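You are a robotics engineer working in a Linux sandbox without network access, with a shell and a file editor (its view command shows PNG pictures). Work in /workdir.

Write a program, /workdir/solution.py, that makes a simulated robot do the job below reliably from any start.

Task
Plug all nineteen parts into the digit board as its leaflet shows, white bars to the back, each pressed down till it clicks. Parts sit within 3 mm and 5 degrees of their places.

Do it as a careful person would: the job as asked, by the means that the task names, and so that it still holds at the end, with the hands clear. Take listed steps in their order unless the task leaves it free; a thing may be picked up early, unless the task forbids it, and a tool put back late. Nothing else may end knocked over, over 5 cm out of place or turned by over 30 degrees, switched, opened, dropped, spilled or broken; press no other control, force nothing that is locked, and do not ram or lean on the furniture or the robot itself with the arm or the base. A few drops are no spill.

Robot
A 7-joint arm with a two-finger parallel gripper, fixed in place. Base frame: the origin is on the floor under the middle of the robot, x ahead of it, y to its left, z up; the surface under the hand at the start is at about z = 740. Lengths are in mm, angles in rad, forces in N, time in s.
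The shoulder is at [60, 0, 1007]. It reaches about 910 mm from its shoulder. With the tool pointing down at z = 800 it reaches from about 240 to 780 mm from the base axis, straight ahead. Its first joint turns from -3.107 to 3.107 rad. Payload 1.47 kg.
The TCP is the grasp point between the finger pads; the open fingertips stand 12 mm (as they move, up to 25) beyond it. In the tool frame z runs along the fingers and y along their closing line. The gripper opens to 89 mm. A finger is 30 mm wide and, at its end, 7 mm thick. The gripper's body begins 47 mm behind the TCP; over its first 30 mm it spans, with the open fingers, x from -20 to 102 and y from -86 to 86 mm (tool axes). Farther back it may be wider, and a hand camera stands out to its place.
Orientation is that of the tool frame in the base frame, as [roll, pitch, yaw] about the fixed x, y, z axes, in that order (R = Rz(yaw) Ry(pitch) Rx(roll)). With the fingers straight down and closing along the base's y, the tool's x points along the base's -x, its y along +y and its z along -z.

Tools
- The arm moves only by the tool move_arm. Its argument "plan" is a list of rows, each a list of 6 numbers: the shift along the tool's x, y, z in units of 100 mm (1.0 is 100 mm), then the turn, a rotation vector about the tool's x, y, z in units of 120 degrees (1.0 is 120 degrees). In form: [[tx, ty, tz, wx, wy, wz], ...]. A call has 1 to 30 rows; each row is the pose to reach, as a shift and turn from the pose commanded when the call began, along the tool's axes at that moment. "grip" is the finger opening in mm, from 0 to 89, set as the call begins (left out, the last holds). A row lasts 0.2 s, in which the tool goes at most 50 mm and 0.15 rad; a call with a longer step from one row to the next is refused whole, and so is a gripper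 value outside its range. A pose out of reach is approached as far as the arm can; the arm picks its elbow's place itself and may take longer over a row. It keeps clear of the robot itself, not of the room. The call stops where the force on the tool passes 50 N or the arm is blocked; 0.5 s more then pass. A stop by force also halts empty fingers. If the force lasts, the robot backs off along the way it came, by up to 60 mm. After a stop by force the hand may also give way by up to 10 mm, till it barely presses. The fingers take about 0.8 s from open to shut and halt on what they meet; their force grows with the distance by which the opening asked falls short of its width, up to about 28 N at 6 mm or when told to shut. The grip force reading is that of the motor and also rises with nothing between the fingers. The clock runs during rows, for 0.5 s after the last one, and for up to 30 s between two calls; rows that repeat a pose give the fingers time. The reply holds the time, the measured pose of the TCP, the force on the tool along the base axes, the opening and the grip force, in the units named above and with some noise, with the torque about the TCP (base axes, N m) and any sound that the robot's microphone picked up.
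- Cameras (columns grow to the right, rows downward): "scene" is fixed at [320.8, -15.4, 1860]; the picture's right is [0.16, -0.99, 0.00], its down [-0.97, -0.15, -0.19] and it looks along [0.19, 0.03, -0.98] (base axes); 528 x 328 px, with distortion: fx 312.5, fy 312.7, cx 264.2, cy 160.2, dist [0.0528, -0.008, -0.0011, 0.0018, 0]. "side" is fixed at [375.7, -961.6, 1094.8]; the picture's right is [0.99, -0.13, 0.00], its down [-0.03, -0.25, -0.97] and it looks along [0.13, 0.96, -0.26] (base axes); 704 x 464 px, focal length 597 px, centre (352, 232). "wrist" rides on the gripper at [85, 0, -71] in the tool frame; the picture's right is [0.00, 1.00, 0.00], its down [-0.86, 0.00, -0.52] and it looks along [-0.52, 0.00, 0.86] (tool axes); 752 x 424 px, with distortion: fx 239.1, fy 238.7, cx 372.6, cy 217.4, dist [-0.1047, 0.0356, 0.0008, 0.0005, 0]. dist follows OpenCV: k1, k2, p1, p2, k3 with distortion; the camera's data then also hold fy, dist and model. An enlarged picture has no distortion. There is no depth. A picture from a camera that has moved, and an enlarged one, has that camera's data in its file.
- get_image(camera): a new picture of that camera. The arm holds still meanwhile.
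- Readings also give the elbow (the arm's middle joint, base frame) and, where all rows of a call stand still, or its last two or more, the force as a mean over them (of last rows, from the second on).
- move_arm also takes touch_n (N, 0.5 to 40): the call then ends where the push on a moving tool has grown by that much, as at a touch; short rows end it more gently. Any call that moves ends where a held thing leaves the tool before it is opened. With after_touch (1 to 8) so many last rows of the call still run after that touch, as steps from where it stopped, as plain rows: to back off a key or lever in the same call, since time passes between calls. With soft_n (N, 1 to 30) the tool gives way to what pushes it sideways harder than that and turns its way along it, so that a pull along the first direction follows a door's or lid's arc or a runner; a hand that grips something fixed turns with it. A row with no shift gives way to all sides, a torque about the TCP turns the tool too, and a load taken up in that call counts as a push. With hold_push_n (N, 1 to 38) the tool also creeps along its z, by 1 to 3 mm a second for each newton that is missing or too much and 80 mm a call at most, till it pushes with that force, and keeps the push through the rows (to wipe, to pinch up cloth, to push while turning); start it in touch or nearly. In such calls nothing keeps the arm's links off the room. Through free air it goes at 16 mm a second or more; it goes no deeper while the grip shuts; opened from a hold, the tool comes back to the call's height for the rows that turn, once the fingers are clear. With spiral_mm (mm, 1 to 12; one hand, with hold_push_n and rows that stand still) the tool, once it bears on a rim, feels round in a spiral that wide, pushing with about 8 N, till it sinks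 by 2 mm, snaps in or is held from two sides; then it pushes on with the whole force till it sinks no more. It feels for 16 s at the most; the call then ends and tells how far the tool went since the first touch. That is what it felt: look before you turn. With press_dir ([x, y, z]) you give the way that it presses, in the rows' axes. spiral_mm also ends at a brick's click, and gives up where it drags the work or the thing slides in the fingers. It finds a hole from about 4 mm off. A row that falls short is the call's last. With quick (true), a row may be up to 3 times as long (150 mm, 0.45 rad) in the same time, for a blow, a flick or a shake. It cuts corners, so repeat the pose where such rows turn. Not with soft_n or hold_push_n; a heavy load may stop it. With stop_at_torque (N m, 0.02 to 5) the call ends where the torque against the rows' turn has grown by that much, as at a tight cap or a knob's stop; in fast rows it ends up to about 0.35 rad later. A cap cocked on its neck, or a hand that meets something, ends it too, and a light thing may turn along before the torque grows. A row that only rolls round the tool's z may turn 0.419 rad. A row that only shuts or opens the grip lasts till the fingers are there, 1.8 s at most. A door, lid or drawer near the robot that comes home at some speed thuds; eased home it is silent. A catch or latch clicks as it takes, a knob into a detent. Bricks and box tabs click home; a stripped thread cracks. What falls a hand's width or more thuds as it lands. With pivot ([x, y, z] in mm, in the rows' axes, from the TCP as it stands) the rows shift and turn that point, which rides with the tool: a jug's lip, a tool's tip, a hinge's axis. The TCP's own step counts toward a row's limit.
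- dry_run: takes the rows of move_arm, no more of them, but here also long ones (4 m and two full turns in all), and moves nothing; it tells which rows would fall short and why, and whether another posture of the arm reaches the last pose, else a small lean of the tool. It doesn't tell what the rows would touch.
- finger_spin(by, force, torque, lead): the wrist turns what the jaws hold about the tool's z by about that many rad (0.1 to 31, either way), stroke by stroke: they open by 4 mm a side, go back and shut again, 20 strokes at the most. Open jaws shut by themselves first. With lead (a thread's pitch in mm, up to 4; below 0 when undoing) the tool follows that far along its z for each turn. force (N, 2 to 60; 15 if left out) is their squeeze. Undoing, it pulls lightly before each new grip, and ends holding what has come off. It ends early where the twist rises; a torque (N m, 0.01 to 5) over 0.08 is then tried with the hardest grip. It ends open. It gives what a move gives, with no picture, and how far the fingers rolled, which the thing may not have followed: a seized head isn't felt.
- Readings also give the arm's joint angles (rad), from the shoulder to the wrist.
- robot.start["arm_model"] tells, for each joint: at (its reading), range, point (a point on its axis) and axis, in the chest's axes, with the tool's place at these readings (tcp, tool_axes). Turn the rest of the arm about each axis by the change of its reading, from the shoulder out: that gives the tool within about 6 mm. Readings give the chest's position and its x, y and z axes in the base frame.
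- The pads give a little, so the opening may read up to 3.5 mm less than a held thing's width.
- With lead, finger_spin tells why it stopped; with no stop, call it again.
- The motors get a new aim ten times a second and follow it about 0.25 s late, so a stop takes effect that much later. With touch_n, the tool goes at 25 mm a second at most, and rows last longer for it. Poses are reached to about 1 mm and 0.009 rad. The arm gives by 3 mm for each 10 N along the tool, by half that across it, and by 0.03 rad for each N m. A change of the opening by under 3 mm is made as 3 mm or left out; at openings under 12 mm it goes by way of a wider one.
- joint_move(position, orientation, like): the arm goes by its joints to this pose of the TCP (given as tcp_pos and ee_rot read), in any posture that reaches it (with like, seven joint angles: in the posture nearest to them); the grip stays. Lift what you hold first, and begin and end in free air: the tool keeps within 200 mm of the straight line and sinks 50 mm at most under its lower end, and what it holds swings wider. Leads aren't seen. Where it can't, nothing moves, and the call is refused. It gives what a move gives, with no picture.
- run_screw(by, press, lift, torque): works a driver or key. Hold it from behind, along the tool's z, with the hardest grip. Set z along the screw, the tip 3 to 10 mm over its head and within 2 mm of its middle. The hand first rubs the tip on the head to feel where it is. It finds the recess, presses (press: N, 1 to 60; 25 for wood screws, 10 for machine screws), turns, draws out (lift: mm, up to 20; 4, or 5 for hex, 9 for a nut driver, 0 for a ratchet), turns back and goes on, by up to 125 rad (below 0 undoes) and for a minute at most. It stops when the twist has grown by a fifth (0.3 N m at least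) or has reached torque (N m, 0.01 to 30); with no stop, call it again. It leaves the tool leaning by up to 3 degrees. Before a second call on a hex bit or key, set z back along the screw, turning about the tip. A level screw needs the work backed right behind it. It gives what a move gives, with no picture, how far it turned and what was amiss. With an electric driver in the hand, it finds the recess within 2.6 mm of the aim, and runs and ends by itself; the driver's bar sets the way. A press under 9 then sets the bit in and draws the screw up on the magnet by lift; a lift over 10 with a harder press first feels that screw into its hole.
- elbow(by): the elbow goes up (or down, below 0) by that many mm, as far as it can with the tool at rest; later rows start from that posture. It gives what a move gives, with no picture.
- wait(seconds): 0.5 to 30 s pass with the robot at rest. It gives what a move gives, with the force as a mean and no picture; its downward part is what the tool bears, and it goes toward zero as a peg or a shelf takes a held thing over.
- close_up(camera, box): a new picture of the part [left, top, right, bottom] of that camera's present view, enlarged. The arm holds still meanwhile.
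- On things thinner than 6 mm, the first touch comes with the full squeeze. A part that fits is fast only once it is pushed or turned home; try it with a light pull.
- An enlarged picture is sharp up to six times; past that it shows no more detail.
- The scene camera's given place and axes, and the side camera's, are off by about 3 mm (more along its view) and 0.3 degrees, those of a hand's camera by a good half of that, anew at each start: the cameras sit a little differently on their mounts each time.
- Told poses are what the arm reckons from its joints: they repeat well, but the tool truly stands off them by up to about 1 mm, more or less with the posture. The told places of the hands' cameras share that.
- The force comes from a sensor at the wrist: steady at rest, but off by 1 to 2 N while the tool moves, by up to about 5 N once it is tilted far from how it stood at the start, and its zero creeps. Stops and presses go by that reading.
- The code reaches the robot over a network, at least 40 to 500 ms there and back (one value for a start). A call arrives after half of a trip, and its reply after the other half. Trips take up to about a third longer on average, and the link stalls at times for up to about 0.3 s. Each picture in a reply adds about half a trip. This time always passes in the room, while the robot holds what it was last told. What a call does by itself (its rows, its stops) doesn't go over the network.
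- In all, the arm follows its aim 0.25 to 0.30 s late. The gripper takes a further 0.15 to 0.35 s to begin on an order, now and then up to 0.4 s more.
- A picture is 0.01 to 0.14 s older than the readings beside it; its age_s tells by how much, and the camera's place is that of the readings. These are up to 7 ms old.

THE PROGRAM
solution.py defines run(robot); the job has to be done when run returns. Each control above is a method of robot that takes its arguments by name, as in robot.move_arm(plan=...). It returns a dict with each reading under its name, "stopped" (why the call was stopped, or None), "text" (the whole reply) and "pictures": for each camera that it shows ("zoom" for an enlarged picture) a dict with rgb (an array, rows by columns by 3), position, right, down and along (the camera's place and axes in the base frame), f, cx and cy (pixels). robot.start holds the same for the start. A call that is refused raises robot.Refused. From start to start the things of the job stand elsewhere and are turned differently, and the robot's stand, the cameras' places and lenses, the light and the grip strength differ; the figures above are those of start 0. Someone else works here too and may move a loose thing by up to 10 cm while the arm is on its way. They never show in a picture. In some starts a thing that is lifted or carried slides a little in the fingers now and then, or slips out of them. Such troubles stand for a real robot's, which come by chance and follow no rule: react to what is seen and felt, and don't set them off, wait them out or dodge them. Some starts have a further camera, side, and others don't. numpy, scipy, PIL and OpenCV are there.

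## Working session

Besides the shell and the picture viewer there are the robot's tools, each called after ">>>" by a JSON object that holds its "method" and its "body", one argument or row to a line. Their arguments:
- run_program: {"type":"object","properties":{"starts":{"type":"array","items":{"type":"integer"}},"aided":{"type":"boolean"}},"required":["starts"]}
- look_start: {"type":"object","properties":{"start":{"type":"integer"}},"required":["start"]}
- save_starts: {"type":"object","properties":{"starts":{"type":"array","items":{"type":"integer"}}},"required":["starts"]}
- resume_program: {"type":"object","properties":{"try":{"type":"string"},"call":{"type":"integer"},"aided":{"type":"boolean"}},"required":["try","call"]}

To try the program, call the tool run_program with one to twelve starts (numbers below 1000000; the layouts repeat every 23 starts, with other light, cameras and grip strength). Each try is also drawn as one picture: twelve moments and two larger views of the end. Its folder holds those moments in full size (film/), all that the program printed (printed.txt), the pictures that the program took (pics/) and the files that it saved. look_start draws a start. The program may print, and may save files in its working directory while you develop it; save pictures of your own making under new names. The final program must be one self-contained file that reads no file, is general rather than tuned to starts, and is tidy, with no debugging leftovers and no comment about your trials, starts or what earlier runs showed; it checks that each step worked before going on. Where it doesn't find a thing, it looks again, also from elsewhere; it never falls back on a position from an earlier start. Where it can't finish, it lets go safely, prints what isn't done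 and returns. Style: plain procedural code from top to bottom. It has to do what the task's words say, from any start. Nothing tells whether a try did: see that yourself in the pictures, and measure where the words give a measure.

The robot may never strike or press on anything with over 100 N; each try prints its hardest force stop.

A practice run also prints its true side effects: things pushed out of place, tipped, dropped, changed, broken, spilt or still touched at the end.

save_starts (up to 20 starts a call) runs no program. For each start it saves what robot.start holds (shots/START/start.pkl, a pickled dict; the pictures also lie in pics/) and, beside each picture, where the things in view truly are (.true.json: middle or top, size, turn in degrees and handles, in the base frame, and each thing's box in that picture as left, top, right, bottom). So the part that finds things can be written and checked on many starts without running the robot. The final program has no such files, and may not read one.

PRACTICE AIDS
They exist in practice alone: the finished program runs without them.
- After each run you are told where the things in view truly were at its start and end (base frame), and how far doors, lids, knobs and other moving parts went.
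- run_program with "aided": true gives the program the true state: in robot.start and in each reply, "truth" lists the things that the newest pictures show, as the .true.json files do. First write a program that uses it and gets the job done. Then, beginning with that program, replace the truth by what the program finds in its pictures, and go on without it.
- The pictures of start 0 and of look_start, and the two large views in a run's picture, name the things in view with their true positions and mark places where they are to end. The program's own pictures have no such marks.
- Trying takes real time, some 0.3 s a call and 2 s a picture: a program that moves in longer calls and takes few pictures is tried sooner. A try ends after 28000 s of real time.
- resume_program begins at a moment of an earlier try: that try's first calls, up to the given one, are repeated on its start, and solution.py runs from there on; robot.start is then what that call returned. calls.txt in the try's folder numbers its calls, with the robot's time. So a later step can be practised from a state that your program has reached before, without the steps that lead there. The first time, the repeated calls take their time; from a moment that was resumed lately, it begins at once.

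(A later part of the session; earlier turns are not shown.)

>>> {"method": "run_program", "body": {
  "starts": [22,7,13,8]
}}

```text
start 22: the program ran to its end; ended at 623 s after 373 calls; force stops 0; side effects: none; picture: runs/024_start22/film.png
truly, at the start (base frame, mm): decoder block middle [318.0, 185.0, 760.0], turned 25.0 degrees; display block middle [862.0, -351.0, 760.0], turned -97.0 degrees; beige resistor block middle [732.0, -74.0, 747.0], turned -161.0 degrees; beige resistor block middle [721.0, -262.0, 747.0], turned 84.0 degrees; beige resistor block middle [358.0, -253.0, 747.0], turned 19.0 degrees; beige resistor block middle [293.0, -186.0, 747.0], turned -18.0 degrees; beige resistor block middle [772.0, -387.0, 747.0], turned 163.0 degrees; beige resistor block middle [609.0, -475.0, 747.0], turned -23.0 degrees; beige resistor block middle [516.0, -490.0, 747.0], turned -174.0 degrees; green button block middle [759.0, 159.0, 749.0], turned -101.0 degrees; blue resistor block middle [568.0, 284.0, 747.0], turned 89.0 degrees; green button block middle [365.0, -160.0, 749.0], turned 11.0 degrees; blue resistor block middle [742.0, -10.0, 747.0], turned 145.0 degrees; green button block middle [429.0, 275.0, 749.0], turned -15.0 degrees; blue resistor block middle [310.0, 51.0, 747.0], turned -153.0 degrees; green button block middle [750.0, -450.0, 749.0], turned -119.0 degrees
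truly, at the end (base frame, mm): decoder block middle [318.0, 185.0, 760.0], turned 25.0 degrees; display block middle [862.0, -351.0, 760.0], turned -97.0 degrees; beige resistor block middle [391.0, -57.0, 747.0], turned -10.0 degrees; beige resistor block middle [721.0, -262.0, 747.0], turned 84.0 degrees; beige resistor block middle [618.0, -136.0, 769.0], turned 90.0 degrees; beige resistor block middle [293.0, -186.0, 747.0], turned -18.0 degrees; beige resistor block middle [772.0, -387.0, 747.0], turned 163.0 degrees; beige resistor block middle [609.0, -475.0, 747.0], turned -23.0 degrees; beige resistor block middle [516.0, -490.0, 747.0], turned -174.0 degrees; green button block middle [759.0, 159.0, 749.0], turned -101.0 degrees; blue resistor block middle [568.0, 284.0, 747.0], turned 89.0 degrees; green button block middle [365.0, -160.0, 749.0], turned 11.0 degrees; blue resistor block middle [742.0, -10.0, 747.0], turned 145.0 degrees; green button block middle [429.0, 275.0, 749.0], turned -15.0 degrees; blue resistor block middle [310.0, 51.0, 747.0], turned -153.0 degrees; green button block middle [750.0, -450.0, 749.0], turned -119.0 degrees
nded pose is now the measured one
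  held d42 [ 0.69 -0.35 -0.66] [ 0.1  -1.17 -0.36] [1.57 1.59] w 32.0 sockets [-0.52 -0.67]
   touch 3 off [0.98 0.16 5.89] [0.7, 0.3, 0.1]
TRIAL beige C 0 2 lift 8.0: h 13.9 along -0.9 across 1.8 turn 0.1 -> h 6.4 along 1.3 across -0.7 turn 0.6 F [0.4, -0.1, 0.8] dt 7.1 stopped stopped in row 2: it sank and bears again, or is held from two sides; the commanded pose is now the measured one stopped in row 2: it sank and bears again, or is held from two sides; the commanded pose is now the measured one
  held d43 [-0.05  0.23  1.58] [ 0.05 -1.55 -0.2 ] [1.64 1.67] w 32.0 sockets [-0.48 -0.51]
   touch 3 off [-0.08 -0.68  6.37] [0.1, 0.2, 0.8]
TRIAL beige C 3.5 0 lift 9.3: h 15.7 along 3.6 across 0.9 turn 0.3 -> h 7.6 along 1.8 across -0.6 turn 1.0 F [0.7, 0.1, 0.8] dt 4.9 stopped stopped in row 2: it sank and bears again, or is held from two sides; the commanded pose is now the measured one stopped in row 2: it sank and bears again, or is held from two sides; the commanded pose is now the measured one
  held d44 [ 0.34 -0.01 -0.79] [-0.03 -0.92  0.06] [1.66 1.66] w 32.0 sockets [-0.59 -0.43]
   touch 3 off [ 0.55 -0.16  6.46] [0.3, -0.1, 0.8]
TRIAL beige C -3.5 0 lift 8.3: h 14.8 along -4.1 across 0.3 turn 0.2 -> h 14.4 along -4.8 across 0.9 turn 1.3 F [1.1, 0.9, 7.6] dt 18.7 stopped None 
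   SHORT [ 598.5  -137.6   803.23] [596.2, -138.4, 798.5] [0.6, 0.6, 0.7] [-0.469, 0.649, 0.014, 2.417, -0.483, -0.908, 0.033] ["joints allow a turn about the tool's z of: [5.411, -4.887]"]
  held d45 [0.3  0.02 0.01] [-0.03  0.01  0.08] [1.72 1.73] w 32.0 sockets [-0.45 -0.6 ]
  held d46 [-0.61  0.2   1.6 ] [ 0.01 -0.06 -0.02] [1.67 1.69] w 32.0 sockets [-0.4  -0.44]
   touch 6 off [ 0.81 -0.19  5.64] [0.1, 0.3, 0.7]
  held d47 [ 0.07 -0.07 -0.85] [-0.02 -0.04  0.05] [1.72 1.73] w 32.0 sockets [-0.64 -0.52]
  held d48 [ 0.26 -0.03 -0.52] [ 0.04 -0.01 -0.17] [1.72 1.72] w 32.0 sockets [-0.31 -0.41]
   touch 2.5 off [0.45 0.26 5.15] [0.2, 0.9, 0.7]
   press 25 -0.1 [-3.4, 1.8, 25.2] 18.4 True
   SHORT [ 619.1 -136.   861. ] [614.8, -135.6, 841.3] [0.6, 0.6, -0.4] [-0.253, 0.483, 0.016, 1.759, -0.009, 0.915, -0.236] ["joints allow a turn about the tool's z of: [3.84, -3.316]"]
END 3 {'calls': 259, 'pics': 71, 'n': 48, 't': 621.0, 'seated': np.float64(809.8511085874323)} {'viewpoints': 2, 'travel': 4, 'photograph': 2, 'find_board': 2, 'read_survey': 32, 'read_close_ups': 4, 'plan_move': 25, 'measure_held': 13} wall 1032.1847975254059 rss 538

start 7: the program ran to its end; ended at 703 s after 430 calls; force stops 0; side effects: none; picture: runs/024_start7/film.png
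truly, at the start (base frame, mm): decoder block middle [624.0, 265.0, 760.0], turned -11.0 degrees; display block middle [569.0, -490.0, 760.0], turned -42.0 degrees; beige resistor block middle [321.0, 25.0, 747.0], turned -87.0 degrees; beige resistor block middle [346.0, -355.0, 747.0], turned 108.0 degrees; beige resistor block middle [730.0, -100.0, 747.0], turned -134.0 degrees; beige resistor block middle [645.0, -502.0, 747.0], turned -9.0 degrees; beige resistor block middle [818.0, -379.0, 747.0], turned -9.0 degrees; beige resistor block middle [701.0, -459.0, 747.0], turned 36.0 degrees; beige resistor block middle [748.0, -305.0, 747.0], turned -26.0 degrees; green button block middle [730.0, 79.0, 749.0], turned 157.0 degrees; blue resistor block middle [629.0, 91.0, 757.0], turned 83.0 degrees; green button block middle [516.0, 276.0, 749.0], turned 163.0 degrees; blue resistor block middle [315.0, 195.0, 747.0], turned 151.0 degrees; green button block middle [684.0, 257.0, 749.0], turned -113.0 degrees; blue resistor block middle [358.0, 267.0, 747.0], turned -26.0 degrees; green button block middle [356.0, -53.0, 749.0], turned -92.0 degrees
truly, at the end (base frame, mm): decoder block middle [624.0, 265.0, 760.0], turned -11.0 degrees; display block middle [569.0, -490.0, 760.0], turned -42.0 degrees; beige resistor block middle [321.0, 25.0, 747.0], turned -87.0 degrees; beige resistor block middle [387.0, -315.0, 747.0], turned 111.0 degrees; beige resistor block middle [618.0, -136.0, 769.0], turned 90.0 degrees; beige resistor block middle [645.0, -502.0, 747.0], turned -9.0 degrees; beige resistor block middle [818.0, -379.0, 747.0], turned -9.0 degrees; beige resistor block middle [701.0, -459.0, 747.0], turned 36.0 degrees; beige resistor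 block middle [748.0, -305.0, 747.0], turned -26.0 degrees; green button block middle [730.0, 79.0, 749.0], turned 157.0 degrees; blue resistor block middle [629.0, 91.0, 757.0], turned 83.0 degrees; green button block middle [516.0, 276.0, 749.0], turned 163.0 degrees; blue resistor block middle [315.0, 195.0, 747.0], turned 151.0 degrees; green button block middle [684.0, 257.0, 749.0], turned -113.0 degrees; blue resistor block middle [358.0, 267.0, 747.0], turned -26.0 degrees; green button block middle [356.0, -53.0, 749.0], turned -92.0 degrees
ow 2: it sank and bears again, or is held from two sides; the commanded pose is now the measured one
  held d44 [-0.39 -0.25  0.11] [-0.    0.37  0.  ] [1.53 1.55] w 31.8 sockets [-0.49 -0.23]
   touch 3 off [-0.03 -0.05  5.28] [-1.1, 0.5, 1.6]
TRIAL beige C -3.5 0 lift 7.5: h 12.8 along -3.5 across 0.1 turn 0.2 -> h 6.0 along 0.2 across -0.1 turn 2.1 F [-0.8, 0.0, 1.6] dt 10.6 stopped stopped in row 2: it sank and bears again, or is held from two sides; the commanded pose is now the measured one stopped in row 2: it sank and bears again, or is held from two sides; the commanded pose is now the measured one
  held d45 [0.24 0.14 0.17] [ 0.01  0.37 -0.02] [1.58 1.58] w 31.8 sockets [-0.21  0.02]
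   SLIP 22.4 [ 590.9 -133.7  843.4]
Trying again with the beige part: the part slipped.
  survey d46 14 2 2 7 dis2.1 dec2.2 bei2.1 bei2.0 bei2.1 bei2.2 bei2.0 gre2.0 gre2.2 gre2.2 gre2.2 blu2.2 blu2.1 blu2.1 blu2.2 bei2.0 bei2.1
  close d47 2v beige [ 628. -136.  771.] q2.08 -> [ 628.4 -136.8  771.3] q2.10 up[-1.  0.  0.]
  plan d48 stage cost 5.8 (0.6) w32 o41.0 lean 0/0 over 9.5 [ 382. -317.  747.]
   touch 3 off [-0.11  0.4   0.2 ] [0.0, -0.4, 1.0]
  close d49 2v beige [ 374. -226.  747.] q2.03 -> [ 374.1 -225.9  747.3] q2.15 up[-1. -0.  0.]
  plan d50 plug cost 2.7 (1.6) w32 o41.0 lean 30/60 over 7.9 
   REFUSED it found no way there; nothing moved [ 594. -136.  845.] [-0.45  0.53 -0.01  2.48 -0.5  -0.94  0.08] from [ 458. -148.  872.] [-0.41 -0.09 -0.04  2.5   0.47  0.62  0.21]
  trace [ 594. -136.  845.]
  held d51 [-0.58  0.15  0.35] [ 0.05  0.98 -0.13] [1.58 1.58] w 31.8 sockets [-0.42 -0.24]
  held d52 [ 0.06 -0.03  0.19] [-0.02  0.48  0.04] [1.58 1.62] w 31.8 sockets [-0.45 -0.01]
   touch 6 off [-0.08 -0.08  2.85] [-0.8, 0.3, 1.1]
  held d53 [ 0.02 -0.13  0.18] [ 0.02  0.14 -0.04] [1.54 1.56] w 31.8 sockets [-0.5  -0.45]
  held d54 [ 0.08  0.05 -0.63] [ 0.04 -0.14 -0.07] [1.62 1.62] w 31.8 sockets [-0.59 -0.2 ]
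   touch 2.5 off [0.06 0.07 5.18] [-0.2, -0.3, 0.8]
   press 25 -0.1 [-2.6, 0.2, 24.6] 18.5 True
   SHORT [ 618.9 -135.7  859.2] [613.5, -134.7, 841.6] [-0.1, -0.4, 0.5] [-0.243, 0.48, 0.005, 1.763, -0.002, 0.916, -0.237] ["joints allow a turn about the tool's z of: [3.84, -3.316]"]
END 3 {'calls': 295, 'pics': 92, 'n': 54, 't': 701.3, 'seated': np.float64(809.3224169733093)} {'viewpoints': 4, 'travel': 5, 'photograph': 2, 'find_board': 2, 'read_survey': 47, 'read_close_ups': 14, 'plan_move': 19, 'measure_held': 14} wall 1201.8259963989258 rss 535

start 13: the program ran to its end; ended at 738 s after 392 calls; force stops 0; side effects: none; picture: runs/024_start13/film.png
truly, at the start (base frame, mm): decoder block middle [735.0, 73.0, 760.0], turned 23.0 degrees; display block middle [683.0, -278.0, 766.0], turned -90.0 degrees; beige resistor block middle [518.0, 371.0, 747.0], turned -79.0 degrees; beige resistor block middle [486.0, -362.0, 747.0], turned -106.0 degrees; beige resistor block middle [625.0, -170.0, 759.0], turned -35.0 degrees; beige resistor block middle [445.0, -360.0, 747.0], turned -118.0 degrees; beige resistor block middle [747.0, -203.0, 747.0], turned -10.0 degrees; beige resistor block middle [818.0, -278.0, 747.0], turned -12.0 degrees; beige resistor block middle [723.0, -121.0, 752.0], turned -172.0 degrees; green button block middle [346.0, 92.0, 749.0], turned 27.0 degrees; blue resistor block middle [574.0, 192.0, 751.0], turned 0.0 degrees; green button block middle [426.0, -9.0, 749.0], turned -76.0 degrees; blue resistor block middle [362.0, 155.0, 747.0], turned -9.0 degrees; green button block middle [596.0, 379.0, 749.0], turned 62.0 degrees; blue resistor block middle [798.0, 262.0, 747.0], turned -136.0 degrees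; green button block middle [735.0, -61.0, 749.0], turned -73.0 degrees
truly, at the end (base frame, mm): decoder block middle [735.0, 73.0, 760.0], turned 23.0 degrees; display block middle [683.0, -278.0, 766.0], turned -90.0 degrees; beige resistor block middle [518.0, 371.0, 747.0], turned -79.0 degrees; beige resistor block middle [618.0, -36.0, 769.0], turned 91.0 degrees; beige resistor block middle [625.0, -170.0, 759.0], turned -35.0 degrees; beige resistor block middle [445.0, -360.0, 747.0], turned -118.0 degrees; beige resistor block middle [747.0, -203.0, 747.0], turned -10.0 degrees; beige resistor block middle [818.0, -278.0, 747.0], turned -12.0 degrees; beige resistor block middle [388.0, -165.0, 747.0], turned -4.0 degrees; green button block middle [346.0, 92.0, 749.0], turned 27.0 degrees; blue resistor block middle [574.0, 192.0, 751.0], turned 0.0 degrees; green button block middle [426.0, -9.0, 749.0], turned -76.0 degrees; blue resistor block middle [362.0, 155.0, 747.0], turned -9.0 degrees; green button block middle [596.0, 379.0, 749.0], turned 62.0 degrees; blue resistor block middle [798.0, 262.0, 747.0], turned -136.0 degrees; green button block middle [735.0, -61.0, 749.0], turned -73.0 degrees
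ed pose is now the measured one stopped in row 2: it sank and bears again, or is held from two sides; the commanded pose is now the measured one
  held d44 [ 0.21 -0.18 -0.39] [-0.   -1.03  0.01] [1.62 1.62] w 32.1 sockets [-0.71 -0.5 ]
   touch 3 off [ 0.51 -0.22  6.14] [-0.7, 0.5, 0.6]
TRIAL beige C 0 2 lift 8.9: h 15.1 along -0.5 across 2.1 turn 0.1 -> h 7.2 along 0.7 across -0.3 turn 0.4 F [-0.4, -0.6, 0.9] dt 6.8 stopped stopped in row 2: it sank and bears again, or is held from two sides; the commanded pose is now the measured one stopped in row 2: it sank and bears again, or is held from two sides; the commanded pose is now the measured one
  held d45 [ 0.39  0.11 -0.15] [-0.06 -0.5   0.21] [1.65 1.65] w 32.1 sockets [-0.77 -0.14]
   touch 3 off [0.53 0.04 6.05] [-0.9, 0.2, 0.5]
TRIAL beige C 3.5 0 lift 8.7: h 14.8 along 2.9 across 0.1 turn 0.2 -> h 6.9 along 1.3 across 0.1 turn 1.0 F [0.0, 0.5, 2.6] dt 5.2 stopped stopped in row 2: it sank and bears again, or is held from two sides; the commanded pose is now the measured one stopped in row 2: it sank and bears again, or is held from two sides; the commanded pose is now the measured one
  held d46 [ 0.47  0.39 -0.13] [ 0.08 -0.47 -0.25] [1.61 1.61] w 32.1 sockets [-0.45 -0.42]
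   touch 3 off [0.35 0.77 6.11] [-0.9, 0.3, 0.7]
TRIAL beige C -3.5 0 lift 8.5: h 14.7 along -4.0 across -0.7 turn 0.3 -> h 7.0 along 0.7 across -0.8 turn 1.0 F [-0.5, -0.4, 1.2] dt 10.0 stopped stopped in row 2: it sank and bears again, or is held from two sides; the commanded pose is now the measured one stopped in row 2: it sank and bears again, or is held from two sides; the commanded pose is now the measured one
  held d47 [ 0.19 -0.26 -0.36] [-0.01 -0.62 -0.  ] [1.57 1.57] w 32.1 sockets [-0.62 -0.4 ]
  held d48 [0.07 0.04 0.02] [-0.08 -0.11  0.18] [1.62 1.62] w 32.1 sockets [-0.63 -0.33]
  held d49 [-0.39 -0.08  1.94] [ 0.08 -0.79 -0.26] [1.64 1.64] w 32.1 sockets [-0.49 -0.39]
   touch 2.5 off [-0.02 -0.05  5.15] [-0.2, 0.2, 0.3]
   press 25 -0.1 [-4.0, 0.4, 24.4] 18.3 True
   SHORT [618.  -35.2 860.6] [613.5, -34.9, 842.0] [-0.3, 0.4, -0.2] [-0.087, 0.429, 0.028, 1.845, -0.016, 0.88, -0.054] ["joints allow a turn about the tool's z of: [3.665, -3.665]"]
END 3 {'calls': 271, 'pics': 73, 'n': 49, 't': 736.0, 'seated': np.float64(809.4525073499004)} {'viewpoints': 2, 'travel': 4, 'photograph': 2, 'find_board': 2, 'read_survey': 29, 'read_close_ups': 4, 'plan_move': 34, 'measure_held': 13} wall 1171.6924405097961 rss 534

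start 8: the program ran to its end; ended at 845 s after 460 calls; force stops 0; side effects: none; picture: runs/024_start8/film.png
truly, at the start (base frame, mm): decoder block middle [335.0, 317.0, 760.0], turned 50.0 degrees; display block middle [375.0, -258.0, 760.0], turned -132.0 degrees; beige resistor block middle [644.0, 373.0, 747.0], turned 91.0 degrees; beige resistor block middle [652.0, -364.0, 747.0], turned 88.0 degrees; beige resistor block middle [583.0, -172.0, 751.0], turned -180.0 degrees; beige resistor block middle [824.0, -243.0, 747.0], turned 92.0 degrees; beige resistor block middle [752.0, -131.0, 747.0], turned 43.0 degrees; beige resistor block middle [521.0, -171.0, 751.0], turned -180.0 degrees; beige resistor block middle [725.0, -27.0, 747.0], turned -98.0 degrees; green button block middle [457.0, 155.0, 754.0], turned 0.0 degrees; blue resistor block middle [454.0, 100.0, 747.0], turned 36.0 degrees; green button block middle [578.0, 366.0, 749.0], turned 168.0 degrees; blue resistor block middle [447.0, -6.0, 747.0], turned 166.0 degrees; green button block middle [324.0, 192.0, 749.0], turned 27.0 degrees; blue resistor block middle [747.0, 57.0, 747.0], turned -33.0 degrees; green button block middle [826.0, -307.0, 749.0], turned 126.0 degrees
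truly, at the end (base frame, mm): decoder block middle [335.0, 317.0, 760.0], turned 50.0 degrees; display block middle [375.0, -258.0, 760.0], turned -132.0 degrees; beige resistor block middle [644.0, 373.0, 747.0], turned 91.0 degrees; beige resistor block middle [652.0, -364.0, 747.0], turned 88.0 degrees; beige resistor block middle [583.0, -172.0, 751.0], turned -180.0 degrees; beige resistor block middle [824.0, -243.0, 747.0], turned 92.0 degrees; beige resistor block middle [618.0, -36.0, 769.0], turned 89.0 degrees; beige resistor block middle [521.0, -171.0, 751.0], turned -180.0 degrees; beige resistor block middle [358.0, 28.0, 747.0], turned 30.0 degrees; green button block middle [457.0, 155.0, 754.0], turned 0.0 degrees; blue resistor block middle [454.0, 100.0, 747.0], turned 36.0 degrees; green button block middle [578.0, 366.0, 749.0], turned 168.0 degrees; blue resistor block middle [447.0, -6.0, 747.0], turned 166.0 degrees; green button block middle [324.0, 192.0, 749.0], turned 27.0 degrees; blue resistor block middle [747.0, 57.0, 747.0], turned -33.0 degrees; green button block middle [826.0, -307.0, 749.0], turned 126.0 degrees
.64] [-0.01 -0.4   0.01] [1.52 1.52] w 32.0 sockets [-0.04 -0.24]
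   touch 3 off [-0.04  0.83  5.74] [0.5, 0.6, -0.3]
TRIAL beige B 0 2 lift 7.7: h 13.7 along -0.2 across 1.3 turn 0.5 -> h 13.6 along -0.8 across 1.6 turn 1.7 F [0.2, 0.9, 6.5] dt 4.0 stopped None 
   SHORT [592.4  -37.5  801.62] [590.9, -37.4, 795.8] [0.9, 0.5, 0.1] [-0.136, 0.733, 0.0, 2.505, -0.134, -1.19, -0.012] ["joints allow a turn about the tool's z of: [5.061, -4.887]"]
  held d53 [-0.13 -0.28  0.27] [ 0.06 -0.3  -0.18] [1.58 1.59] w 32.0 sockets [-0.09 -0.45]
   touch 3 off [ 0.93 -0.28  0.56] [2.0, 0.2, -1.2]
TRIAL beige C 2 0 lift 8.0: h 8.6 along 1.0 across 0.1 turn 0.3 -> h 6.2 along 0.6 across -0.3 turn 1.5 F [-12.3, -7.1, 10.5] dt 19.5 stopped None 
   SHORT [592.2  -34.5  801.49] [593.3, -34.2, 793.7] [-5.6, -6.3, -3.5] [-0.103, 0.707, 0.012, 2.508, -0.056, -1.131, -0.023] ["joints allow a turn about the tool's z of: [5.061, -5.061]"]
  held d54 [-0.2   0.2   0.63] [-0.14  0.61  0.33] [1.6  1.61] w 32.0 sockets [ 0.06 -0.25]
   SHORT [594.67 -35.67 800.59] [598.8, -29.9, 804.6] [0.7, 0.7, -1.0] [-0.131, 0.709, 0.016, 2.496, -0.126, -1.164, -0.007] ["joints allow a turn about the tool's z of: [5.061, -4.887]"]
Trying again with the beige part: the hand didn't get where it was sent.
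  close d55 2v beige [ 756. -135.  747.] q2.19 -> [ 755.7 -135.   747. ] q2.14 up[-1.  0. -0.]
  plan d56 stage cost 6.2 (0.9) w32 o41.0 lean 15/15 over 12.0 [ 378. -132.  747.]
   touch 3 off [ 0.11  0.19 -0.1 ] [0.7, -0.5, -0.2]
  close d57 2v beige [ 374. -141.  747.] q2.05 -> [ 375.  -141.3  747. ] q2.14 up[-1.  0.  0.]
  plan d58 plug cost 2.6 (1.7) w32 o41.0 lean 30/60 over 7.9 
  held d59 [-0.36  0.05  0.57] [ 0.1   2.43 -0.34] [1.64 1.64] w 32.0 sockets [-0.48 -0.54]
  held d60 [ 0.92 -0.51 -2.15] [-0.11  1.47  0.2 ] [1.6  1.64] w 32.0 sockets [-0.12 -0.55]
  held d61 [ 0.73  0.51 -1.85] [-0.05  1.06  0.12] [1.55 1.63] w 32.0 sockets [ 0.04 -0.01]
   touch 2.5 off [ 0.49 -0.14  5.26] [0.1, -0.1, 0.9]
   press 25 -0.0 [-4.1, -0.3, 24.5] 18.4 True
   SHORT [618.5 -35.8 860.3] [613.4, -35.2, 840.8] [-0.1, 0.0, -0.1] [-0.08, 0.429, 0.019, 1.847, -0.009, 0.874, -0.061] ["joints allow a turn about the tool's z of: [3.665, -3.665]"]
END 3 {'calls': 325, 'pics': 87, 'n': 61, 't': 843.6, 'seated': np.float64(809.038420538767)} {'viewpoints': 3, 'travel': 5, 'photograph': 2, 'find_board': 2, 'read_survey': 34, 'read_close_ups': 10, 'plan_move': 31, 'measure_held': 18} wall 1368.5435791015625 rss 534
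```

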